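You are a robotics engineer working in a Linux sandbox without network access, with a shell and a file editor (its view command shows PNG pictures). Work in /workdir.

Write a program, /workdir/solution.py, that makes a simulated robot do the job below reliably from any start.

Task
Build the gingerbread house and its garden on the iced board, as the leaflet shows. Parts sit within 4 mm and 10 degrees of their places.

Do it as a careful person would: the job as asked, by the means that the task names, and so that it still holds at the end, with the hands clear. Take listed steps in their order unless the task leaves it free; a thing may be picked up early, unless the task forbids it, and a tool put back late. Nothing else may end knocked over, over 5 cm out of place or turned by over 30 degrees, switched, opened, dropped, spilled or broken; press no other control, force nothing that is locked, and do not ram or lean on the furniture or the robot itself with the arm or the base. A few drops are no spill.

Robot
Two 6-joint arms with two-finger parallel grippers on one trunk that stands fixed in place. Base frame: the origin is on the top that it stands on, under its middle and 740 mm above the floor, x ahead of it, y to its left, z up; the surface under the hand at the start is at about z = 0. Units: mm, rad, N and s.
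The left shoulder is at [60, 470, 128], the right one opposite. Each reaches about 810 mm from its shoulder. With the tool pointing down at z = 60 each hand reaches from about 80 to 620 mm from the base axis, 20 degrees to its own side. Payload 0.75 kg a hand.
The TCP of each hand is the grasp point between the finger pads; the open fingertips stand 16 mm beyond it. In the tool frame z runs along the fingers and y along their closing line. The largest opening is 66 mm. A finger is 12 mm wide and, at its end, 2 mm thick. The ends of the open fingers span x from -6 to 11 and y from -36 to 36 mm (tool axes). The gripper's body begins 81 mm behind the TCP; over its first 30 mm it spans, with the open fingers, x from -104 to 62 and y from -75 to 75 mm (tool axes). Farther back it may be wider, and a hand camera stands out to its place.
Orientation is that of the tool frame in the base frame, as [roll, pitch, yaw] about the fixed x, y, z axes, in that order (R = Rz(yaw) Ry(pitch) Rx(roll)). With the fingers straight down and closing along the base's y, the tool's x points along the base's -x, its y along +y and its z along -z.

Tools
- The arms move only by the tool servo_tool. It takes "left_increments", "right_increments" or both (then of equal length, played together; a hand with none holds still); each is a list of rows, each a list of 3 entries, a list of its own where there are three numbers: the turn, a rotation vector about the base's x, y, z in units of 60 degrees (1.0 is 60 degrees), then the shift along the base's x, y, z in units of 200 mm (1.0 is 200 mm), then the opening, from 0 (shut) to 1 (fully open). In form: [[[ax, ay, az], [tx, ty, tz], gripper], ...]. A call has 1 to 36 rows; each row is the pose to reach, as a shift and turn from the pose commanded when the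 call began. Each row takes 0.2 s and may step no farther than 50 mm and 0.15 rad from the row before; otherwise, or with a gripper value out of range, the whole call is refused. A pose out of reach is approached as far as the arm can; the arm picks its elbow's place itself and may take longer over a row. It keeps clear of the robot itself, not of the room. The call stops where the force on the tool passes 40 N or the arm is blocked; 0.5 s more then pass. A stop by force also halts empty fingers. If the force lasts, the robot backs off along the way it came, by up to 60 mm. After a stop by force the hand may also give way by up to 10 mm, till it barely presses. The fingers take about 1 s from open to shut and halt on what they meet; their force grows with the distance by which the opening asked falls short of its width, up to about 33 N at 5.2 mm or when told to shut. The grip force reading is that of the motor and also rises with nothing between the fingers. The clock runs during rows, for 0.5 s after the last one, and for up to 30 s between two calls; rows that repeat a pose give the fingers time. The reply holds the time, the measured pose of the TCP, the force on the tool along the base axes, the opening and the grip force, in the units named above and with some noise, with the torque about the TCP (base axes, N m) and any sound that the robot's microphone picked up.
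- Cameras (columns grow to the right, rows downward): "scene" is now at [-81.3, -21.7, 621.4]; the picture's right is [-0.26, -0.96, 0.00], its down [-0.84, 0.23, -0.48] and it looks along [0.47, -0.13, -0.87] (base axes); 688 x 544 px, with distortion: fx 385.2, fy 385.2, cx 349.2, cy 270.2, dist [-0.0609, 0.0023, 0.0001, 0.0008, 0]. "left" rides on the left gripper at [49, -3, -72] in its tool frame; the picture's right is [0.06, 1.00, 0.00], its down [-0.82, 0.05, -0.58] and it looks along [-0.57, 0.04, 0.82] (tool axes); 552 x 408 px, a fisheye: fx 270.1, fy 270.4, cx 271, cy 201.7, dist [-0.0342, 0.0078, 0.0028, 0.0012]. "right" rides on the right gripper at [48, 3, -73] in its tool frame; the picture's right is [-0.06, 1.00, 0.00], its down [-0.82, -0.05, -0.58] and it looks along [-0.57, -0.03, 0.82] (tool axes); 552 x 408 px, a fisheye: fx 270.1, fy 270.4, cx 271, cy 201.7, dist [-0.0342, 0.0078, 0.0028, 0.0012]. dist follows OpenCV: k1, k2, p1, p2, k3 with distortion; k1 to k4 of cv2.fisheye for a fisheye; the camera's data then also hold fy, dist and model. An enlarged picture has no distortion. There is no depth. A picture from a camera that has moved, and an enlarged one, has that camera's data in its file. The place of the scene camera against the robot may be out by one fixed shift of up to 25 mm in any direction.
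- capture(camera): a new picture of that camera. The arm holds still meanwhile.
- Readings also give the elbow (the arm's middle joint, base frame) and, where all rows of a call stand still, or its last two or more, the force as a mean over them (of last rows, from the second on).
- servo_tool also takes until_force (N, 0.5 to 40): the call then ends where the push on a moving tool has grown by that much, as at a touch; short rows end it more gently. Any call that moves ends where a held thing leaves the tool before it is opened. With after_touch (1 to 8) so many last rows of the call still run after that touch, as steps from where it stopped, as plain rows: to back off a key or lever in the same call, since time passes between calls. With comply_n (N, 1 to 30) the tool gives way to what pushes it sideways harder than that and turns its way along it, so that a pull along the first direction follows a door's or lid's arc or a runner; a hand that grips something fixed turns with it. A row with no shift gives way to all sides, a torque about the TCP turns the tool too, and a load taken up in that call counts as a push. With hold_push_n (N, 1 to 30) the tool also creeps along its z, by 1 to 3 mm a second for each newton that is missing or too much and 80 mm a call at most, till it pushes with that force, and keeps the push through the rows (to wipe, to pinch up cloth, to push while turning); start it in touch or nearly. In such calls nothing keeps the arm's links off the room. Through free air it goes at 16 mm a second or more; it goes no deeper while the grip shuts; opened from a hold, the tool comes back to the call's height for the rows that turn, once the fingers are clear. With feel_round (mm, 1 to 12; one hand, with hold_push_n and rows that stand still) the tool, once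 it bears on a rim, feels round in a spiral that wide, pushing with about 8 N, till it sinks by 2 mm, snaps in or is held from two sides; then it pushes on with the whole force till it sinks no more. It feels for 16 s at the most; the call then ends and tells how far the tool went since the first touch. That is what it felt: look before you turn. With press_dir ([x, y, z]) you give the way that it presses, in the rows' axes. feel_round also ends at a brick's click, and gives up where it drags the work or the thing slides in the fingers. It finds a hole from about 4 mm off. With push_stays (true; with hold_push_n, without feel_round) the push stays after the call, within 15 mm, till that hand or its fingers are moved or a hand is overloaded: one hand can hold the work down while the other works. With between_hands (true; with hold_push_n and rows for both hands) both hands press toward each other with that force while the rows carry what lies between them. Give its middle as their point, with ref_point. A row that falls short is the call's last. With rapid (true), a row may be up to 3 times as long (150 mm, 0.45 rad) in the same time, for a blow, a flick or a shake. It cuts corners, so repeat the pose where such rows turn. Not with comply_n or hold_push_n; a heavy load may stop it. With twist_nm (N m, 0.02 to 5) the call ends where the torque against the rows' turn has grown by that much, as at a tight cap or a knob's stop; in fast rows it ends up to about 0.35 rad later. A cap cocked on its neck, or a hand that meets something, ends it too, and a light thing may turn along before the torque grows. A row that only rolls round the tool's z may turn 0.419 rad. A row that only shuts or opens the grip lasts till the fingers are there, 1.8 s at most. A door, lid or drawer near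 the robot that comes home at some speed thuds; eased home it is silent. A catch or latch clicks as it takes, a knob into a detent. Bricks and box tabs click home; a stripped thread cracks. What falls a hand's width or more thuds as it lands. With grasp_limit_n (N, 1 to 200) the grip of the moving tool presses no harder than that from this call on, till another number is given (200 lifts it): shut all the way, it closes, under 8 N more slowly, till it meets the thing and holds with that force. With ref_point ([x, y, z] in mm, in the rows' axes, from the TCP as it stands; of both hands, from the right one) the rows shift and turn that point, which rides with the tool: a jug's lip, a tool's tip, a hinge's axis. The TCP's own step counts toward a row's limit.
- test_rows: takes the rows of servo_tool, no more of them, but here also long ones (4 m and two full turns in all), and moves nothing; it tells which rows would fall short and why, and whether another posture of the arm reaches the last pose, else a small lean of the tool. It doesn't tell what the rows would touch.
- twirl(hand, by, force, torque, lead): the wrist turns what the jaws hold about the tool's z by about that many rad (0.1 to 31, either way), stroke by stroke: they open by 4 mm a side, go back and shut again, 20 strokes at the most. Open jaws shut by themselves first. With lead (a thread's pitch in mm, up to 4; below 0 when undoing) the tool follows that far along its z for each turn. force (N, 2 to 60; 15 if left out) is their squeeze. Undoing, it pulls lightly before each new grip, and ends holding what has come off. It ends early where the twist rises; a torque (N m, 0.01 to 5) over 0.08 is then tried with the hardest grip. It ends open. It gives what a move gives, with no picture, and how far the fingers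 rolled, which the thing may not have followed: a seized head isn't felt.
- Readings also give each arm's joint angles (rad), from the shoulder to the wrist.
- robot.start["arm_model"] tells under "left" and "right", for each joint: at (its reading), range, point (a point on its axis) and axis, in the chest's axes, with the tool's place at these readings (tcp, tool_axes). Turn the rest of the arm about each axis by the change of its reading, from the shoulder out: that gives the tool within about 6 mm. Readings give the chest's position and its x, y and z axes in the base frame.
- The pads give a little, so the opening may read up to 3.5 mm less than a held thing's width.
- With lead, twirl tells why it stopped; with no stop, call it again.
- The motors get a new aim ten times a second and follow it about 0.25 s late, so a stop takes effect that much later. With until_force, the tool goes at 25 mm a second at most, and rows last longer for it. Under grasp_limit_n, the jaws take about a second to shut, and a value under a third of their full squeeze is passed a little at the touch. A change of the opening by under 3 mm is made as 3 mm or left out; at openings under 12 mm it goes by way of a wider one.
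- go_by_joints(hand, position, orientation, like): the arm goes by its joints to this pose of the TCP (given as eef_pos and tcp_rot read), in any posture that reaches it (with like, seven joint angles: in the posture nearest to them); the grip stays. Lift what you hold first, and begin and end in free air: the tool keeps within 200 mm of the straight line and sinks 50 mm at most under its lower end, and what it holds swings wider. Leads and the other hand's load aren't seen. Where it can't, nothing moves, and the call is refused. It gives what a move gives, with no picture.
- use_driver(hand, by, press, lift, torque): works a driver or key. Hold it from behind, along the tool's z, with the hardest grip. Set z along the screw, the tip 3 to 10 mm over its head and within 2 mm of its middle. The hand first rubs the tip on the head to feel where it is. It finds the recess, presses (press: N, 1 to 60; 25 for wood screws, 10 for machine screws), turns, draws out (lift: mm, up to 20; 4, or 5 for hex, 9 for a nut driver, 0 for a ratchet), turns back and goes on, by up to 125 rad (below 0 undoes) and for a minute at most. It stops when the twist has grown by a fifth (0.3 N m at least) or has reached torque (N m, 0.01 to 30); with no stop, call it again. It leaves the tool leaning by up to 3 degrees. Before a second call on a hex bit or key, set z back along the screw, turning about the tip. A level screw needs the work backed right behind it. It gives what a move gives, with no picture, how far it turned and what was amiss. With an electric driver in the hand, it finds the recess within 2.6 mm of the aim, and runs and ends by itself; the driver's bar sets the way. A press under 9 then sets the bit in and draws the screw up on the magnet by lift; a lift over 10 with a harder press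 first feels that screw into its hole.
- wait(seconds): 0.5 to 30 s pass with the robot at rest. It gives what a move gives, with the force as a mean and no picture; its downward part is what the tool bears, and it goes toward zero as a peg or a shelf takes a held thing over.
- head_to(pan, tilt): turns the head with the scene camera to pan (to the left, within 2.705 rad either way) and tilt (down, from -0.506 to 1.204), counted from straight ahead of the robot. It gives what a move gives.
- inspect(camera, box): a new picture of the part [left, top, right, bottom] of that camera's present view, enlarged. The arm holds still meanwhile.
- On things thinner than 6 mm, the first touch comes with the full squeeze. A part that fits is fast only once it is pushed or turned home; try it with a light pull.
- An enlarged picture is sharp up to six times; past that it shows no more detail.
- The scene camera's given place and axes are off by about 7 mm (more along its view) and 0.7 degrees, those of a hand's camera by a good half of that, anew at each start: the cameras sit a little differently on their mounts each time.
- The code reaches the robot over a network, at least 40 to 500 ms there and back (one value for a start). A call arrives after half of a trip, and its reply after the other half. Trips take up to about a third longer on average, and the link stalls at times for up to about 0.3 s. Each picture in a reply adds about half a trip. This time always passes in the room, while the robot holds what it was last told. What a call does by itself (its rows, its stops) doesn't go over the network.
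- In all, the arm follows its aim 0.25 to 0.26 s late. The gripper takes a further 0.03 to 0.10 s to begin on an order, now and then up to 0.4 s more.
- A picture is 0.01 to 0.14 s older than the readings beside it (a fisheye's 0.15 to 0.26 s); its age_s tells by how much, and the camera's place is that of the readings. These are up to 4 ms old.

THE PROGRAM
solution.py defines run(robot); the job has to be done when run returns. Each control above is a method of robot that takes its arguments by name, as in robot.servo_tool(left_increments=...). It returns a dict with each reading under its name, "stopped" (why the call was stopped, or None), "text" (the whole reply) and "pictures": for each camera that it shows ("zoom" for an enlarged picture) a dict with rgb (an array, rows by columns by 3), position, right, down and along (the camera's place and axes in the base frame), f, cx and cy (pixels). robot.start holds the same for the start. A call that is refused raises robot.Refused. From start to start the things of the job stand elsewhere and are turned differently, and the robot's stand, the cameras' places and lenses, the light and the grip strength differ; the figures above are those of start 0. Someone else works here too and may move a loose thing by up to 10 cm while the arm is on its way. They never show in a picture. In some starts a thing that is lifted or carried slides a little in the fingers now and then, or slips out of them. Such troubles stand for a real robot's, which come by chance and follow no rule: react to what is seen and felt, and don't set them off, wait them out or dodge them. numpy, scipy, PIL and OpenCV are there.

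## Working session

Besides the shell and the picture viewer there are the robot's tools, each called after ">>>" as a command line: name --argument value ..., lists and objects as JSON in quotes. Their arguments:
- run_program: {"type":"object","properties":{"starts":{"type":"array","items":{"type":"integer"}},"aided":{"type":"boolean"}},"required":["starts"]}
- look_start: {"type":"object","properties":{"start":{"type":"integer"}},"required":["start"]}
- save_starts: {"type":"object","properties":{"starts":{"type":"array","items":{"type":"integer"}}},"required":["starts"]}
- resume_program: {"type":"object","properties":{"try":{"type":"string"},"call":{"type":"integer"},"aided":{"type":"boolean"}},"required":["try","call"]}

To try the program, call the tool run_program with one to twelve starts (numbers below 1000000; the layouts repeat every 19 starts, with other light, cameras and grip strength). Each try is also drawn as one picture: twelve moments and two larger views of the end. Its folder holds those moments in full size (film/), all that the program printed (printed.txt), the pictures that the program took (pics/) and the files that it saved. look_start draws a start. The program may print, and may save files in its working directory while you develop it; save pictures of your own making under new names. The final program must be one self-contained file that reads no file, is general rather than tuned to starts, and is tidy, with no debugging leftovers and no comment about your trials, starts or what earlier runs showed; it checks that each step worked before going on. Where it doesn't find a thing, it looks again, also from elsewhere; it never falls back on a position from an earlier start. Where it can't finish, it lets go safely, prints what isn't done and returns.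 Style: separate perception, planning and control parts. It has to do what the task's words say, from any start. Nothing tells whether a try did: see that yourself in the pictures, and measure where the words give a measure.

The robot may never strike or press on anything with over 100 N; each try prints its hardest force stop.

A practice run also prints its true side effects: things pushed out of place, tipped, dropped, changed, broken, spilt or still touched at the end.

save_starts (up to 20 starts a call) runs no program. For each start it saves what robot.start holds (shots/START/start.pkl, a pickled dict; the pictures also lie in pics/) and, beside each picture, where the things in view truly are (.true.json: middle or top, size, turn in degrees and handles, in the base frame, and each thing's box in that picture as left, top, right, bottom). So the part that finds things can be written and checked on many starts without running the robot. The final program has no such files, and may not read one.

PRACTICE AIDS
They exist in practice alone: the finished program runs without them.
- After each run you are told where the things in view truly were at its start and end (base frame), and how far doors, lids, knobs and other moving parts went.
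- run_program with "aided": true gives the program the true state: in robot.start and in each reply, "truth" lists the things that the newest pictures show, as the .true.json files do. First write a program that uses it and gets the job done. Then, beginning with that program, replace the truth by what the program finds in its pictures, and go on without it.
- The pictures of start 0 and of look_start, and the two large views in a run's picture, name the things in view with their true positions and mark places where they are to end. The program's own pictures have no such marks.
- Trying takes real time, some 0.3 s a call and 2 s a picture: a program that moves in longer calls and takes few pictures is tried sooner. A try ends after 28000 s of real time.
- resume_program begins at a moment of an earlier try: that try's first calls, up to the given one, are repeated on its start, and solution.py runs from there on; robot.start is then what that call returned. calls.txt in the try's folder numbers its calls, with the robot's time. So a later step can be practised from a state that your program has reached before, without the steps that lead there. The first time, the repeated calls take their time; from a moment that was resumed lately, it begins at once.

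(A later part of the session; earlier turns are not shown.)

```bash
cd /workdir; cat src/00_head.py src/10_shapes.py src/20_kinematics.py
```

```text
"""Build the gingerbread house and its garden on the iced board.

The file has five parts: geometry and shapes, perception, planning, control, and the job itself.
Lengths are in mm and angles in rad. A pose is a 4 x 4 matrix, and a twist is a shift followed by a turn.
"""
import contextlib
import functools
import itertools
from collections import namedtuple

import cv2
import numpy as np
from scipy.linalg import block_diag
from scipy.spatial import ConvexHull
from scipy.spatial.transform import Rotation


# ======================================================================================================================
# Geometry
# ======================================================================================================================

DEG = np.pi / 180
UP = np.array([0.0, 0.0, 1.0])


def shift(x=0.0, y=0.0, z=0.0):
    pose = np.eye(4)
    pose[:3, 3] = x, y, z
    return pose


def turn(x=0.0, y=0.0, z=0.0):
    """The pose of a rotation vector."""
    pose = np.eye(4)
    pose[:3, :3] = cv2.Rodrigues(np.array([x, y, z], float))[0]
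    return pose


def from_twist(twist):
    return shift(*twist[:3]) @ turn(*twist[3:])


def to_twist(pose):
    return np.r_[pose[:3, 3], Rotation.from_matrix(pose[:3, :3]).as_rotvec()]


def inverse(pose):
    result = np.eye(4)
    result[:3, :3] = pose[:3, :3].T
    result[:3, 3] = -pose[:3, :3].T @ pose[:3, 3]
    return result


def between(start, end):
    """The twist, in the axes of start, that leads to end."""
    return to_twist(inverse(start) @ end)


def blend(start, end, share):
    return start @ from_twist(share * between(start, end))


def apply(pose, points):
    return np.asarray(points) @ pose[:3, :3].T + pose[:3, 3]


def unit(vectors):
    return vectors / np.maximum(np.linalg.norm(vectors, axis=-1, keepdims=True), 1e-9)


def yaw_of(pose):
    return np.arctan2(pose[1, 0], pose[0, 0])


def spread(shifts, turns):
    """The covariance of a twist from its standard deviations in mm and degrees."""
    return np.diag(np.r_[np.broadcast_to(shifts, 3), np.broadcast_to(turns, 3) * DEG] ** 2)


def carry_twist(pose):
    """The matrix that re-expresses a twist of a frame as one of the frame at the given pose in it."""
    back = pose[:3, :3].T
    return np.block([[back, -back @ np.cross(np.eye(3), pose[:3, 3])], [np.zeros((3, 3)), back]])


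class Shape:
    """A rigid thing as a union of coloured convex solids, each given by the points that span it."""

    def __init__(self, solids, trim=()):
        solids, self.bulk = [*solids, *trim], len(solids)
        self.points = np.concatenate([points for points, _ in solids])
        self.colours = np.array([colour for _, colour in solids])
        self.centres = np.array([points.mean(0) for points, _ in solids])
        self.radii = np.array([np.linalg.norm(points - points.mean(0), axis=1).max() for points, _ in solids])
        self.planes, edges, first = [], [], 0
        for index, (points, _) in enumerate(solids):
            hull = ConvexHull(points)
            self.planes.append(np.unique(hull.equations.round(4), axis=0))
            for face, corner in itertools.product(range(len(hull.simplices)), range(3)):
                other = hull.neighbors[face, corner]
                if other > face and hull.equations[face, :3] @ hull.equations[other, :3] < 0.9999:
                    a, b = np.delete(hull.simplices[face], corner)
                    cuts = int(np.linalg.norm(points[a] - points[b]) / 8) + 1
                    edges += [(index, first + a, first + b, k / cuts, (k + 1) / cuts,
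                               *hull.equations[face], *hull.equations[other]) for k in range(cuts)]
            first += len(points)
        edges = np.array(edges)
        self.edge_solid, self.edge_points = edges[:, 0].astype(int), edges[:, 1:3].astype(int)
        self.edge_span, self.edge_faces = edges[:, 3:5], edges[:, 5:].reshape(-1, 2, 4)
        self.low, self.high = self.points.min(0), self.points.max(0)
        self.centre, self.radius = (self.low + self.high) / 2, np.linalg.norm(self.high - self.low) / 2

    def along_edges(self, edges, shares):
        a, b = self.points[self.edge_points[edges, 0]], self.points[self.edge_points[edges, 1]]
        return a + (b - a) * shares[:, None]

    def cast(self, eye, rays, trim=True):
        """The distance along each unit ray to the first solid that it meets, and that solid's colour."""
        depths, colours = np.full(len(rays), np.inf), np.full(len(rays), -1)
        offsets = self.centres - eye
        near = (offsets ** 2).sum(1)[:, None] - np.maximum(offsets @ rays.T, 0) ** 2 < self.radii[:, None] ** 2
        for index in np.flatnonzero(near.any(1)[:None if trim else self.bulk]):
            chosen, planes = np.flatnonzero(near[index]), self.planes[index]
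            slopes = rays[chosen] @ planes[:, :3].T + 1e-12
            crossings = -(planes[:, :3] @ eye + planes[:, 3]) / slopes
            enter = np.where(slopes < 0, crossings, -np.inf).max(1)
            leave = np.where(slopes > 0, crossings, np.inf).min(1)
            hit = (enter < leave) & (enter > 0) & (enter < depths[chosen])
            depths[chosen[hit]], colours[chosen[hit]] = enter[hit], self.colours[index]
        return depths, colours

    def clearance(self, points):
        """How far each point lies outside the solids, the trim left out."""
        return np.min([(points @ planes[:, :3].T + planes[:, 3]).max(1) for planes in self.planes[:self.bulk]], axis=0)


# ======================================================================================================================
# Shapes of the things. Each stands on its origin, with x along its width, y to its back and z up.
# ======================================================================================================================

WHITE, BLUE, BROWN, WOOD, RED, YELLOW, GREEN, BLACK, CRIMSON, MARBLE = range(10)
THICKNESS = 6.8
SIDES = (-1, 1)


def box(xs, ys, zs, colour):
    return np.array(list(itertools.product(xs, ys, zs)), float), colour


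def rounded_box(xs, ys, zs, radius, colour):
    middle = np.mean([xs, ys, zs], axis=1)
    half = np.maximum(np.ptp([xs, ys, zs], axis=1) / 2 - radius, 0.01)
    corner = unit(np.array([[2, 0, 0], [0, 2, 0], [0, 0, 2], [1, 1, 0], [1, 0, 1], [0, 1, 1], [1, 1, 1]], float))
    signs = np.array(list(itertools.product(SIDES, repeat=3)))
    return (middle + signs[:, None] * (half + radius * corner)).reshape(-1, 3), colour


def turned(profile, colour):
    """A solid of revolution from (radius, z) pairs."""
    angles = np.arange(20) * np.pi / 10
    return np.array([(r * np.cos(a), r * np.sin(a), z) for r, z in profile for a in angles]), colour


def slab(outline, colour, ys):
    return np.array([(x, y, z) for x, z in outline for y in ys], float), colour


def mirror(outline):
    return [(-x, z) for x, z in outline]


def biscuit(middles=(), pairs=()):
    """An upright biscuit from the right halves of convex outlines on its middle line and from paired outlines."""
    outlines = [half + mirror(half) for half in middles] + list(pairs) + [mirror(outline) for outline in pairs]
    return [slab(outline, BROWN, np.multiply(SIDES, THICKNESS / 2)) for outline in outlines]


def stroke(start, end, width):
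    start, end = np.array(start, float), np.array(end, float)
    across = unit(end - start)[::-1] * (-width / 2, width / 2)
    return [start + across, end + across, end - across, start - across]


def icing(outlines, colour=WHITE):
    """Icing on both faces of an upright biscuit, mirrored where it lies beside the middle line."""
    outlines = [*outlines, *(mirror(outline) for outline in outlines if min(x for x, _ in outline) > -3)]
    return [slab(outline, colour, side * (THICKNESS / 2 + np.array([0, 0.55])))
            for outline in outlines for side in SIDES]


def square(x, z, size):
    return [(x + i * size / 2, z + j * size / 2) for i, j in itertools.product(SIDES, SIDES)]


def ring(x, y, z, radius, tube):
    angles, section = np.arange(17) * np.pi / 8, np.arange(8) * np.pi / 4
    radii = radius + tube * np.cos(section)
    loops = [np.c_[x + radii * np.cos(a), y + radii * np.sin(a), z + tube * np.sin(section)] for a in angles]
    return [(np.r_[a, b], WHITE) for a, b in zip(loops, loops[1:])]


def board_layout():
    """The middles of the seats on the board."""
    return dict(top=13.3, house=50.0, wall=43.5, gable=43.5, tree=(101.0, 50.0), man=(-88.0, -42.0),
                fence=(88.0, -94.0), snowman=(88.0, -42.0), path=(26.0, -26.0, 33.0))


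def board_solids():
    seats = board_layout()
    top, house, wall, gable = (seats[name] for name in ("top", "house", "wall", "gable"))
    width, beside = 6.3, 7.2

    def bead(x, y, length, lengthwise):
        half = np.array([length, width])[::1 if lengthwise else -1] / 2
        return rounded_box((x - half[0], x + half[0]), (y - half[1], y + half[1]), (top - 0.7, top + 8.7), 2.5, WHITE)

    def socket(x, y, length):
        return [solid for side in SIDES for solid in (bead(x, y + side * beside, length, True),
                                                      bead(x + side * (length / 2 + 2.9), y, 16.4, False))]

    beads = socket(*seats["man"], 38.5)
    rings = ring(*seats["snowman"], top + 2.2, 16.2, 2.5)
    for side in SIDES:
        beads += socket(side * seats["tree"][0], seats["tree"][1], 26.5)
        beads += socket(side * seats["fence"][0], seats["fence"][1], 60.4)
        for end in SIDES:
            beads += [bead(side * 33.6, house + end * (gable + beside), 37.0, True),
                      bead(side * 25.6, house + end * (gable - beside), 21.0, True),
                      bead(side * 54.2, house + end * gable, 11.8, False),
                      bead(side * wall + end * beside, house, 59.9, False)]
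        x, y, pitch = seats["path"]
        for row in range(3):
            rings += ring(side * x, y - row * pitch, top + 2.2, 12.7, 2.6)
    glaze = box(np.multiply(SIDES, 129.0), np.multiply(SIDES, 112.0), (top - 1, top), BLUE)
    return [rounded_box((-132, 132), (-115, 115), (0.7, top - 0.8), 1.4, CRIMSON), glaze, *beads], rings


def gable_solids(door):
    apex, foot, shoulder, eave, notch = (0, 103.8), (49.9, 0), (49.9, 34.4), (67.7, 43.8), (64.5, 49.4)
    hook = [eave, (73.8, 51.0), (69.3, 54.3), notch]
    lines = [stroke((0, 96.8), (57.6, 48.2), 1.5)]
    if not door:
        return (biscuit([[foot, shoulder], [shoulder, eave, notch, apex]], [hook]),
                icing(lines + [square(20.1, 32.1, 19.8)]))
    half, spring = 13.1, 38.6
    arch = [(np.cos(a), np.sin(a)) for a in np.arange(4) * np.pi / 6]
    inner = [(half * c, spring + half * s) for c, s in arch]
    piping = [((half + 3.4) * c, spring + (half + 2.3) * s) for c, s in arch]
    slope = [(x, apex[1] + (notch[1] - apex[1]) * x / notch[0]) for x, _ in inner]
    pairs = [hook, [(half, 0), foot, shoulder, inner[0]], [inner[0], shoulder, eave, notch, slope[0]]]
    pairs += [inner[k:k + 2] + slope[k:k + 2] for k in range(3)]
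    lines += [stroke(a, b, 1.8) for a, b in zip([(piping[0][0], 10.9)] + piping, piping)]
    return biscuit(pairs=pairs), icing(lines + [square(0, 72.5, 17.6)])


def wall_solids():
    half = 38.3
    return biscuit([[(half, 0), (half, 59.6)]]), icing([square(17.0, 30.3, 19.6)])


def tree_solids():
    trunk, low, middle, high = 12.0, 14.3, 34.3, 54.4
    tiers = [[(trunk, 0), (trunk, low)], [(24.6, low), (10.7, middle)], [(19.7, middle), (8.8, high)],
             [(13.7, high), (0, 79.6)]]
    garlands = [((0, 18.1), (18.0, 21.1)), ((0, 26.2), (10.9, 29.1)), ((0, 38.2), (13.9, 41.1)),
                ((0, 46.2), (7.9, 49.1)), ((0, 58.2), (8.9, 61.1))]
    return biscuit(tiers), icing([stroke(a, b, 1.3) for a, b in garlands], GREEN)


def man_solids():
    waist, chest, arm, reach, head = (11.0, 27.5), 47.7, 41.0, 19.0, 57.0
    quarter = [(np.cos(a), np.sin(a)) for a in np.arange(-3, 4) * np.pi / 6]
    middles = [[(0, 17.0), waist, (waist[0], chest)], [(reach + 5.5 * c, arm + 5.2 * s) for c, s in quarter],
               [(11.5 * c, head + 11.6 * s) for c, s in quarter]]
    leg = [(3.1, 0), (17.9, 0), waist, (0, 18.3)]
    return biscuit(middles, [leg]), icing([stroke((19.1, arm - 3.9), (19.0, arm + 4.0), 1.9)])


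def fence_solids():
    half, rail, shoulder, top, pitch, width = 28.9, 18.9, 31.6, 36.9, 16.0, 4.9
    xs = (pitch / 2, pitch * 3 / 2)
    pickets = [[(x - width, rail), (x + width, rail), (x + width, shoulder), (x, top), (x - width, shoulder)]
               for x in xs]
    lines = [stroke((x, 11.9), (x, 31.9), 1.9) for x in xs] + [stroke((0, 16.0), (27.0, 16.0), 1.6)]
    return biscuit([[(half, 0), (half, rail)]], pickets), icing(lines)


def roof_solids():
    thick = 5.4
    knob = turned([(8.9, thick), (9.0, 15.6), (8.6, 17.1), (5.0, 20.0)], RED)
    lattice, pitch, across, along = [], 22.0, 31.0, 55.1
    for side, row in itertools.product(SIDES, range(-3, 4)):
        xs = max(-across, -along - row * pitch), min(across, along - row * pitch)
        line = stroke(*[(side * x, x + row * pitch) for x in xs], 1.7)
        lattice.append((np.array([(x, y, thick + z) for x, y in line for z in (0, 0.8)]), WHITE))
    return [box(np.multiply(SIDES, 40.9), np.multiply(SIDES, 58.9), (0, thick), BROWN), knob], lattice


def chimney_solids():
    half, deep, notch, top = 15.7, 10.9, 11.3, 34.5
    leg = [(half, 0), (half, top), (0, top), (0, notch)]
    cap = rounded_box(np.multiply(SIDES, 16.8), np.multiply(SIDES, 11.9), (top, 40.0), 2, WHITE)
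    return [slab(leg, BROWN, (-deep, deep)), slab(mirror(leg), BROWN, (-deep, deep)), cap], []


def snowman_solids():
    neck, brim = 21.0, 36.0
    return [turned([(10.0, 0), (12.5, 3.1), (12.5, 15.4), (9.0, neck)], WHITE),
            turned([(10.2, neck), (10.4, 24.1)], RED), turned([(9.1, neck), (10.5, brim)], WHITE),
            turned([(10.4, brim), (10.5, 38.4)], BLACK), turned([(6.2, brim), (6.5, 47.2)], BLACK)], []


def gumdrop_solids(colour):
    return [turned([(8.9, 0), (8.6, 9.4), (7.9, 11.7), (6.5, 14.9), (3.0, 16.6)], colour)], []


def rack_layout():
    """The height of a rack's grooves, and their spacing."""
    return 9.2, 42.0


def rack_solids(grooves):
    floor, pitch = rack_layout()
    xs = np.multiply(SIDES, 54.7 if grooves == 4 else 33.8)
    ys = (np.arange(grooves) - (grooves - 1) / 2) * pitch
    base = box(xs, (ys[0] - 13.7, ys[-1] + 13.3), (0, floor), WOOD)
    return [base] + [box(xs, (y + side * 4.9, y + side * 12.1), (floor, 19.0), WOOD) for y in ys for side in SIDES], []


def finger_solids(side):
    """A finger in the tool's axes, with its pad on the plane y = 0."""
    sections = [(16, -1.8, 8.1, 0, 1.7), (-45, -24.1, 20.1, 6.1, 28.6)]
    return [(np.array([(x, side * y, z) for z, *sizes in sections for x in sizes[:2] for y in sizes[2:]]), BLACK)], []


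def hand_boxes():
    """The gripper behind its fingers, in the tool's axes: rail, wrist, and the two cameras."""
    return [((-30, 30), (-75, 75), (-105, -81)), ((-36, 36), (-38, 38), (-235, -105)),
            ((-104, -30), (-22, 22), (-135, -81)), ((30, 62), (-20, 20), (-100, -66))]


def hand_solids():
    knuckles = (-30, 30), (-42, 42), (-81, -45)
    return [box(*sizes, BLACK) for sizes in [knuckles, *hand_boxes()]], []


def column_solids(radius, height):
    return [turned([(radius, 0), (radius, height)], BLACK)], []


SHAPES = {name: Shape(*solids) for name, solids in {
    "board": board_solids(), "house rack": rack_solids(4), "garden rack": rack_solids(5),
    "window gable": gable_solids(False), "door gable": gable_solids(True), "wall": wall_solids(),
    "tree": tree_solids(), "man": man_solids(), "fence": fence_solids(), "roof": roof_solids(),
    "chimney": chimney_solids(), "snowman": snowman_solids(), "red gumdrop": gumdrop_solids(RED),
    "yellow gumdrop": gumdrop_solids(YELLOW), "green gumdrop": gumdrop_solids(GREEN),
    "finger -1": finger_solids(-1), "finger 1": finger_solids(1), "hand": hand_solids(),
    "pedestal": column_solids(115, 175), "mast": column_solids(45, 600)}.items()}


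# ======================================================================================================================
# The arm's kinematics. Joints: waist, shoulder, elbow, forearm roll, wrist pitch, wrist roll.
# ======================================================================================================================

UPPER_ARM, FOREARM, TOOL = np.array([59.55, 0.0, 300.0]), 300.0, 199.85
JOINT_LOW = np.array([-1.33, -1.7, 0.50, -2.9, 0.25, -2.95])
JOINT_HIGH = np.array([1.13, 1.15, 3.0, 2.9, 2.1, 2.95])
TOOL_DOWN = turn(y=np.pi)


def about(axis, angles):
    """Rotation matrices about y (axis 1) or z (axis 2)."""
    i, j = (axis + 1) % 3, (axis + 2) % 3
    matrices = np.zeros((*np.shape(angles), 3, 3))
    matrices[..., axis, axis] = 1
    matrices[..., i, i] = matrices[..., j, j] = np.cos(angles)
    matrices[..., j, i] = np.sin(angles)
    matrices[..., i, j] = -np.sin(angles)
    return matrices


class Linkage:
    """The nominal arm. Its methods take one set of joint angles or one pose, or an array of them."""

    def __init__(self, shoulder):
        self.shoulder, self.low, self.high = np.array(shoulder, float), JOINT_LOW.copy(), JOINT_HIGH.copy()
        if self.shoulder[1] < 0:
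            self.low[0], self.high[0] = -JOINT_HIGH[0], -JOINT_LOW[0]

    def room(self, joints):
        """How far the joint that is nearest to a limit is from it; below zero the pose is out of reach."""
        return np.minimum(joints - self.low, self.high - joints).min(-1)

    def links(self, joints):
        """The joints' axes, the elbow, the wrist and the tool's pose."""
        waist = about(2, joints[..., 0])
        upper = waist @ about(1, joints[..., 1])
        fore = upper @ about(1, joints[..., 2])
        rolled = fore @ about(2, joints[..., 3])
        tool = np.zeros((*joints.shape[:-1], 4, 4))
        tool[..., :3, :3] = rolled @ about(1, joints[..., 4]) @ about(2, joints[..., 5])
        elbow = self.shoulder + upper @ UPPER_ARM
        wrist = elbow + FOREARM * fore[..., 2]
        tool[..., :3, 3], tool[..., 3, 3] = wrist + TOOL * tool[..., :3, 2], 1
        axes = np.stack([waist[..., 2], upper[..., 1], fore[..., 1], fore[..., 2], rolled[..., 1], tool[..., :3, 2]], -2)
        return axes, elbow, wrist, tool

    def tool(self, joints):
        return self.links(joints)[3]

    def jacobian(self, joints):
        """The tool's twist, in its own axes, for each joint's turn."""
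        axes, elbow, wrist, tool = self.links(joints)
        levers = tool[:3, 3] - np.array([self.shoulder, self.shoulder, elbow, wrist, wrist, wrist])
        return np.c_[np.cross(axes, levers) @ tool[:3, :3], axes @ tool[:3, :3]].T

    def loads(self, joints):
        """The weight that each joint bears, as a share of the most that it can come to."""
        axes, elbow, wrist, tool = self.links(joints)
        hand = 0.85 * (70 * tool[..., :3, 2] - 8 * tool[..., :3, 0])
        fore = hand + 1.275 * (wrist - elbow)
        whole = fore + 2.23 * (elbow - self.shoulder)
        moments = np.stack([whole, whole, fore, hand, hand, hand], -2)
        return (moments[..., 0] * axes[..., 1] - moments[..., 1] * axes[..., 0]) / [1, 1100, 440, 60, 60, 60]

    def joints(self, tool):
        """The joint angles for a tool pose, with the elbow up and the wrist pitched forward."""
        reach = tool[..., :3, 3] - TOOL * tool[..., :3, 2] - self.shoulder
        upper, lean = np.linalg.norm(UPPER_ARM), np.arctan2(UPPER_ARM[0], UPPER_ARM[2])
        bend = np.arccos(np.clip(((reach ** 2).sum(-1) - upper ** 2 - FOREARM ** 2) / (2 * upper * FOREARM), -1, 1))
        waist = np.arctan2(reach[..., 1], reach[..., 0])
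        shoulder = (np.arctan2(np.hypot(reach[..., 0], reach[..., 1]), reach[..., 2]) - lean
                    - np.arctan2(FOREARM * np.sin(bend), upper + FOREARM * np.cos(bend)))
        rest = about(1, -shoulder - bend - lean) @ about(2, -waist) @ tool[..., :3, :3]
        return np.stack([waist, shoulder, bend + lean, np.arctan2(rest[..., 1, 2], rest[..., 0, 2]),
                         np.arccos(np.clip(rest[..., 2, 2], -1, 1)), np.arctan2(rest[..., 2, 1], -rest[..., 2, 0])], -1)

    def raised(self, joints, heights):
        """The joint angles with the tool higher by each height, drawn in or tilted where the joints' limits ask it."""
        tool, farthest = self.tool(joints), 590.0
        reach = tool[:3, 3] - TOOL * tool[:3, 2] - self.shoulder
        outward = np.hypot(*reach[:2])
        possible = np.sqrt(np.maximum(max(farthest, np.linalg.norm(reach)) ** 2 - (reach[2] + heights) ** 2, 0))
        steps = np.c_[np.outer(np.minimum(possible / outward - 1, 0), reach[:2]), heights]
        raised = self.joints(np.array([shift(*step) for step in steps]) @ tool)
        raised[:, 5] = np.unwrap(raised[:, 5])
        return np.clip(raised, np.minimum(self.low + 0.02, joints), np.maximum(self.high - 0.02, joints))


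class ArmModel:
    """Where the tool truly is at given readings: the nominal arm, with errors that are learnt from pictures.

    The errors are the joints' offsets, their sag under load, and a twist of the arm's foot about the shoulder.
    """

    DOUBTS = np.r_[[2.5 * DEG] * 6, [0.4 * DEG] * 5, 1.2 * DEG, 30, 30, 2, 0.6 * DEG, 0.6 * DEG, 3 * DEG]
    SIGHTING_NOISE = spread(0.3, 0.12)

    def __init__(self, shoulder):
        self.linkage, self.sightings = Linkage(shoulder), []
        self.errors, self.covariance = np.zeros(18), np.diag(self.DOUBTS ** 2)

    @property
    def foot(self):
        return shift(*self.linkage.shoulder) @ from_twist(self.errors[12:]) @ shift(*-self.linkage.shoulder)

    def bend(self, joints):
        return self.errors[:6] + self.errors[6:12] * self.linkage.loads(joints)

    def tool(self, joints):
        return self.foot @ self.linkage.tool(joints + self.bend(joints))

    def joints(self, tool):
        bent = self.linkage.joints(inverse(self.foot) @ tool)
        return bent - self.bend(bent)

    def slopes(self, joints):
        jacobian = self.linkage.jacobian(joints + self.bend(joints))
        reach = shift(*-self.linkage.shoulder) @ self.linkage.tool(joints)
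        return np.c_[jacobian, jacobian * self.linkage.loads(joints), carry_twist(reach)]

    def doubt(self, joints):
        slopes = self.slopes(joints)
        return slopes @ self.covariance @ slopes.T + self.SIGHTING_NOISE

    def learn(self, joints, tool, doubt):
        """Take in that the tool was seen at this pose."""
        self.sightings.append((joints, tool, np.linalg.inv(doubt + self.SIGHTING_NOISE)))
        for _ in range(4):
            weight = np.diag(self.DOUBTS ** -2)
            pull = -weight @ self.errors
            for joints, tool, sureness in self.sightings:
                slopes, error = self.slopes(joints), between(self.tool(joints), tool)
                weight = weight + slopes.T @ sureness @ slopes
                pull = pull + slopes.T @ sureness @ error
            self.covariance = np.linalg.inv(weight)
            self.errors = self.errors + self.covariance @ pull
```

```bash
cd /workdir; cat src/30_vision.py
```

```text
# ======================================================================================================================
# Perception: fitting the shapes to the edges in pictures
# ======================================================================================================================

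# The look of each colour: log(red / green), log(blue / green) and darkness. Glossy sweets pale towards their rims.
LOOKS = np.array([[0, 0, 0], [-0.16, 0.10, 0], [0.50, -0.56, 0], [0.20, -0.33, 0], [1.12, 0.09, 0],
                  [0.17, -1.44, 0], [-0.78, -0.55, 0], [0, 0.03, 0.6], [0.75, 0.13, 0], [0, 0, 0]], np.float32)
LOOK_SLACK = np.array([0.2, 0.13, 0.27, 0.2, 0.45, 0.5, 0.42, 0.25, 0.42, 0.2], np.float32)
PALEST = np.array([1, 1, 1, 1, 0.35, 0.3, 0.4, 1, 1, 1], np.float32)


class Frame:
    """A pose relative to a parent frame, with the covariance of its error and the shape that rides on it."""

    def __init__(self, pose, doubt=None, shape=None, parent=None):
        self.pose, self.doubt, self.shape, self.parent = pose, doubt, shape, parent

    @property
    def world(self):
        return self.pose if self.parent is None else self.parent.world @ self.pose

    def rides_on(self, frame):
        return self is frame or (self.parent is not None and self.parent.rides_on(frame))

    def move(self, motion):
        """Apply a motion that is given in the world's axes."""
        self.pose = self.pose @ inverse(self.world) @ motion @ self.world

    def attach(self, parent):
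        self.pose, self.parent = self.world if parent is None else inverse(parent.world) @ self.world, parent


def chroma(rgb):
    logs = np.log(rgb.astype(np.float32) + 6)
    return logs[..., ::2] - logs[..., 1:2]


def colour_cast(rgb):
    """The chroma of the pale, nearly grey things that fill most of a wide picture."""
    tints = chroma(rgb)
    return np.median(tints[(rgb.max(2) > 90) & (np.abs(tints).max(2) < 0.3)], axis=0)


class View:
    """An undistorted picture and the frame of the camera that took it. The camera doesn't see its own mount."""

    def __init__(self, picture, camera, cast, mount=None):
        self.camera, self.mount = camera, mount
        self.f, self.middle = picture["f"], np.array([picture["cx"], picture["cy"]])
        self.rgb = picture["rgb"].astype(np.float32)
        self.size = np.array(self.rgb.shape[1::-1])
        smooth = cv2.GaussianBlur(self.rgb, (0, 0), 0.7)
        tints, value = chroma(smooth) - cast, smooth.max(2)
        pale = np.clip(1.8 - np.linalg.norm(tints, axis=2) / 0.25, 0, 1)
        dark = np.clip((0.52 - value / max(np.percentile(value, 92), 130)) / 0.2, 0, 1) * pale
        self.looks = np.dstack([tints, dark * LOOKS[BLACK, 2], np.log(value + 6)]).astype(np.float32)

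    def project(self, points):
        """The pixels and depths of points of the world."""
        local = apply(inverse(self.camera.world), points)
        return self.middle + self.f * local[..., :2] / np.maximum(local[..., 2:], 1), local[..., 2]

    def rays(self, pixels):
        flat = (np.asarray(pixels, float) - self.middle) / self.f
        return unit(np.concatenate([flat, np.ones_like(flat[..., :1])], -1)) @ self.camera.world[:3, :3].T

    def on_level(self, pixels, height):
        eye, rays = self.camera.world[:3, 3], self.rays(pixels)
        return eye + rays * (height - eye[2]) / np.minimum(rays[..., 2:], -1e-3)

    def holds(self, pixels, margin=4):
        return ((pixels > margin) & (pixels < self.size - 1 - margin)).all(-1)

    def is_dark(self, pixels):
        columns, rows = np.clip(pixels.round(), 0, self.size - 1).astype(int).T
        return self.looks[rows, columns, 2] > 0.4 * LOOKS[BLACK, 2]

    def likeness(self, colour):
        return likeness(self.looks, colour)


def saturation(looks, colours):
    """The share of the colours' full looks that comes nearest to the looks, as far as the colours can pale."""
    full = LOOKS[colours]
    return np.clip((looks[..., :3] * full).sum(-1) / ((full ** 2).sum(-1) + 1e-6), PALEST[colours], 1)[..., None]


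def likeness(looks, colours):
    share = saturation(looks, colours)
    misses = (looks[..., :3] - share * LOOKS[colours]) / (0.2 + 0.8 * share)
    return np.exp(-((misses ** 2).sum(-1) / LOOK_SLACK[colours] ** 2) ** 2 / 2)


def pick_up(image, pixels):
    """The image's values at pixels given as rows by columns by 2."""
    return cv2.remap(image, pixels.astype(np.float32), None, cv2.INTER_LINEAR, borderMode=cv2.BORDER_REPLICATE)


Outline = namedtuple("Outline", "view body edges shares points normals inside outside")


def first_hits(view, pixels, bodies):
    """The depth and colour of what the model shows at these pixels."""
    eye, rays = view.camera.world[:3, 3], view.rays(pixels)
    depths, colours = np.full(len(rays), np.inf), np.full(len(rays), MARBLE)
    for body in bodies:
        back = inverse(body.world)
        own_eye, own_rays = apply(back, eye), rays @ back[:3, :3].T
        offset = body.shape.centre - own_eye
        near = np.flatnonzero(offset @ offset - np.maximum(own_rays @ offset, 0) ** 2 < body.shape.radius ** 2)
        if len(near) and body is not view.mount:
            depth, colour = body.shape.cast(own_eye, own_rays[near])
            closer = depth < depths[near]
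            depths[near[closer]], colours[near[closer]] = depth[closer], colour[closer]
    return depths, colours


def silhouette(view, body, spacing):
    """Evenly spaced points on the silhouettes of a body's solids, with their outward normals in the picture."""
    shape, pose, camera = body.shape, body.world, view.camera.world
    eye = apply(inverse(pose), camera[:3, 3])
    facing = shape.edge_faces @ np.r_[eye, 1]
    edges = np.flatnonzero(facing[:, 0] * facing[:, 1] < 0)
    ends = np.stack([shape.along_edges(edges, shape.edge_span[edges, k]) for k in (0, 1)], 1)
    pixels, depths = view.project(apply(pose, ends))
    lengths = np.linalg.norm(pixels[:, 0] - pixels[:, 1], axis=1) * ((depths > 15).all(1) & view.holds(pixels).any(1))
    totals = np.cumsum(lengths)
    marks = np.arange(spacing / 2, lengths.sum(), spacing)
    chosen = np.minimum(np.searchsorted(totals, marks), len(edges) - 1)
    edges, ends, part = edges[chosen], ends[chosen], (totals[chosen] - marks) / lengths[chosen]
    shares = shape.edge_span[edges, 0] * part + shape.edge_span[edges, 1] * (1 - part)
    planes = np.cross(ends[:, 0] - eye, ends[:, 1] - eye)
    planes *= np.sign(((eye - shape.centres[shape.edge_solid[edges]]) * planes).sum(1))[:, None]
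    normals = unit(planes @ (camera[:3, :3].T @ pose[:3, :3])[:2].T)
    return Outline(view, body, edges, shares, shape.along_edges(edges, shares), normals,
                   shape.colours[shape.edge_solid[edges]], np.full(len(edges), MARBLE))


def narrow(outline, chosen):
    return Outline(outline.view, outline.body, *(values[chosen] for values in outline[2:]))


def outlines(view, targets, bodies, most=260):
    """For each target, the points of its outline that should show as a change of colour in the view."""
    found = []
    for body in targets:
        outline = silhouette(view, body, 4.0)
        if len(outline.edges) > 4 * most:
            outline = silhouette(view, body, len(outline.edges) / most)
        points = apply(body.world, outline.points)
        pixels = view.project(points)[0]
        ranges = np.linalg.norm(points - view.camera.world[:3, 3], axis=1)
        probes = pixels + np.array([-1.0, 1.0, 2.5, -2.5])[:, None, None] * outline.normals
        depths, colours = (values.reshape(4, -1) for values in first_hits(view, probes.reshape(-1, 2), bodies))
        covered = view.is_dark(pixels - 4 * outline.normals) & view.is_dark(pixels + 4 * outline.normals)
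        slack = 2 + 12 * ranges / view.f
        shows = (view.holds(pixels) & (colours[0] == outline.inside) & (colours[1] != outline.inside)
                 & (colours[1] == colours[2]) & (colours[0] == colours[3]) & (depths[1] > ranges - slack)
                 & (colours[1] != BLACK) & ~covered)
        found.append(narrow(outline._replace(outside=colours[1]), shows))
    return found


def edge_scores(outline, inner, outer):
    """How well the looks on the two sides of candidate places match the outline's colours, from 0 to 1."""
    inside, outside = outline.inside[:, None], outline.outside[:, None]
    contrast = saturation(inner, inside) * LOOKS[inside] - LOOKS[outside]
    change = inner - outer
    step = np.where(contrast.any(-1), (change[..., :3] * contrast).sum(-1) / ((contrast ** 2).sum(-1) + 1e-9),
                    change[..., 3] / 0.3).clip(0, 1.2)
    return step * likeness(inner, inside) * np.maximum(likeness(outer, outside), 0.6)


def find_edges(outline, reach):
    """Search along each normal. Gives the pixels of the edges and how sure each is."""
    view, count = outline.view, len(outline.edges)
    pixels = view.project(apply(outline.body.world, outline.points))[0]
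    steps, lines = np.arange(-reach, reach + 1), np.arange(-reach - 5, reach + 6)[:, None] * outline.normals[:, None]
    looks = pick_up(view.looks, pixels[:, None] + lines)
    near, far = (looks[:, 3:-7], looks[:, 7:-3]), (looks[:, :-10], looks[:, 10:])
    sharpness = np.linalg.norm(near[0] - near[1], axis=2) / (np.linalg.norm(far[0] - far[1], axis=2) + 0.01)
    scores = np.maximum(edge_scores(outline, *near), 0.8 * edge_scores(outline, *far) * sharpness.clip(0, 1))
    best = (scores * (1 - 0.35 * (steps / reach) ** 2)).argmax(1)
    sureness, offsets = scores[np.arange(count), best], steps[best].astype(float)
    faint = np.isin(outline.inside, (WHITE, BLUE)) & np.isin(outline.outside, (WHITE, BLUE))
    for _ in range(2):
        across = offsets[:, None] + np.linspace(-2, 2, 9)
        rgb = pick_up(view.rgb, pixels[:, None] + across[..., None] * outline.normals[:, None])
        rgb[faint] *= 100 / (rgb[faint].mean(-1, keepdims=True) + 1)
        change = rgb[:, :1] - rgb[:, -1:]
        share = np.clip(((rgb - rgb[:, -1:]) * change).sum(-1) / ((change ** 2).sum(-1) + 1), 0, 1)
        offsets += (share.sum(1) - 0.5) / 2 - 2
    found = pixels + offsets[:, None] * outline.normals
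    return found, np.where((sureness > 0.25) & view.holds(found), np.minimum(sureness / 0.6, 1), 0)


def magnification(outline):
    """The pixels per mm at an outline's points."""
    return outline.view.f / outline.view.project(apply(outline.body.world, outline.points))[1]


def misfit(outline, found, free):
    """The distances in pixels from the outline to the found edges, and their slopes by the free frames' twists."""
    view = outline.view
    points = apply(outline.body.world, outline.points)
    pixels, depths = view.project(points)
    pull = np.c_[view.f * outline.normals, -((pixels - view.middle) * outline.normals).sum(1)] / depths[:, None]
    pull = pull @ view.camera.world[:3, :3].T
    slopes = np.zeros((len(points), 6 * len(free)))
    for index, frame in enumerate(free):
        sign = outline.body.rides_on(frame) - view.camera.rides_on(frame)
        if sign:
            pose = frame.world
            slopes[:, 6 * index:6 * index + 6] = sign * np.c_[pull @ pose[:3, :3],
                                                              np.cross(points - pose[:3, 3], pull) @ pose[:3, :3]]
    return ((found - pixels) * outline.normals).sum(1), slopes


class Fit:
    """Moves the free frames so that the targets' outlines meet the edges in the views.

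    sights pairs each view with its targets, and bodies lists all that can hide them or lie behind them.
    The frames' poses and doubts at the outset are the prior. Each outline may seem a little swollen or shrunk.
    """

    EDGE_NOISE = 1.5

    def __init__(self, free, sights, bodies):
        self.free, self.sights, self.bodies = free, sights, bodies
        self.priors = [(frame.pose, frame.doubt) for frame in free]
        self.weight, self.matches, self.swellings = None, [], {}

    def outlines(self):
        found = [outline for view, targets in self.sights for outline in outlines(view, targets, self.bodies)]
        return [outline for outline in found if len(outline.edges)]

    def departure(self):
        return np.concatenate([between(pose, frame.pose) for frame, (pose, _) in zip(self.free, self.priors)])

    def step(self, scale):
        self.weight = np.linalg.inv(block_diag(*(frame.doubt for frame in self.free)))
        pull, means = -self.weight @ self.departure(), {}
        for outline, found, sureness in self.matches:
            errors, slopes = misfit(outline, found, self.free)
            weights = sureness / (1 + ((errors - self.swellings.get(outline[:2], 0)) / scale) ** 2) ** 2
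            weights /= max(self.EDGE_NOISE, scale) ** 2
            shares = weights / (weights.sum() + max(0.8, 0.3 * magnification(outline).mean()) ** -2)
            means[outline[:2]] = shares @ errors, shares @ slopes
            weighted = (slopes - shares @ slopes) * weights[:, None]
            self.weight += weighted.T @ slopes
            pull += weighted.T @ errors
        twists = np.linalg.solve(self.weight, pull)
        self.swellings = {key: error - slopes @ twists for key, (error, slopes) in means.items()}
        for frame, twist in zip(self.free, twists.reshape(-1, 6)):
            frame.pose = frame.pose @ from_twist(twist)

    def scan(self, pivot, spans):
        """Move the first free frame to the best match on a grid of twists of the pivot, within three given spans."""
        frame, axes = self.free[0], np.flatnonzero(spans)
        shares = np.stack(np.meshgrid(*(np.linspace(-1, 1, count) for count in (19, 19, 11)), indexing="ij"), -1)
        twists = shares @ (np.eye(6) * spans * np.repeat([1, DEG], 3))[axes]
        turns = Rotation.from_rotvec(twists[..., 3:].reshape(-1, 3)).as_matrix().reshape(*shares.shape, 3)
        totals = np.zeros(shares.shape[:3])
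        for outline in self.outlines():
            stride = len(outline.edges) // 130 + 1
            outline, view = narrow(outline, slice(None, None, stride)), outline.view
            points = apply(inverse(pivot) @ outline.body.world, outline.points) @ turns.swapaxes(-1, -2)
            pixels = view.project(apply(pivot, points + twists[..., None, :3]))[0]
            gap = max(np.abs((np.diff(pixels, axis=axis) * outline.normals).sum(-1)).mean() for axis in range(3))
            pixels, across = pixels.reshape(totals.size, -1, 2).swapaxes(0, 1), max(gap, 2) * outline.normals[:, None]
            scores = edge_scores(outline, pick_up(view.looks, pixels - across), pick_up(view.looks, pixels + across))
            totals += stride * scores.sum(0).reshape(totals.shape)
        best = twists.reshape(-1, 6)[(totals * (1 - 0.05 * (shares ** 2).sum(-1))).argmax()]
        motion = pivot @ from_twist(best) @ inverse(pivot)
        frame.move(inverse(motion) if self.sights[0][0].camera.rides_on(frame) else motion)
        carry = carry_twist(inverse(pivot) @ frame.world)
        frame.doubt = frame.doubt + carry @ spread(spans[:3], spans[3:]) @ carry.T / 4
        return self

    def seek(self, pivot, spans, leans=(0,), shifts=((0, 0, 0),), margin=14):
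        """Fit from where the frames are, and from scans that begin at these turns about the pivot's y and shifts.

        The result of a scan has to be better than the first by a margin of outline points.
        """
        results, frame = [], self.free[0]
        for start in (None, *(shift(*offset) @ turn(y=lean * DEG) for offset in shifts for lean in leans)):
            self.undo()
            if start is not None:
                frame.move(pivot @ start @ inverse(pivot))
                self.scan(pivot, spans)
            self.refine()
            met, sought = np.sum([self.support(target, view) for view, targets in self.sights for target in targets], 0)
            score = 2 * met - sought - (start is not None) * (margin + 0.05 * met)
            results.append((score, [frame.pose for frame in self.free], self.weight, self.matches, self.swellings))
        LOG("    seek", [round(result[0]) for result in results])
        _, poses, self.weight, self.matches, self.swellings = max(results, key=lambda result: result[0])
        for frame, pose in zip(self.free, poses):
            frame.pose = pose
        return self

    def refine(self, reaches=(12, 8, 5, 3)):
        for reach in reaches:
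            found = self.outlines()
            for _ in range(2):
                self.matches = [(outline, *find_edges(outline, reach)) for outline in found]
                for scale in (reach, reach / 2):
                    self.step(scale)
        return self

    def support(self, body, view=None):
        """How many of a body's outline points met an edge, and how many were looked for."""
        met = sought = 0
        for outline, found, sureness in self.matches:
            if outline.body is body and view in (None, outline.view):
                slack = np.maximum(1.5, 0.5 * magnification(outline))
                errors = misfit(outline, found, [])[0] - np.clip(self.swellings.get(outline[:2], 0), -slack, slack)
                met += int(((np.abs(errors) < slack) & (sureness > 0)).sum())
                sought += len(found)
        return met, sought

    def accept(self):
        covariance = np.linalg.inv(self.weight)
        for index, frame in enumerate(self.free):
            frame.doubt = covariance[6 * index:6 * index + 6, 6 * index:6 * index + 6]

    def undo(self):
        self.swellings = {}
        for frame, (pose, doubt) in zip(self.free, self.priors):
            frame.pose, frame.doubt = pose, doubt
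```

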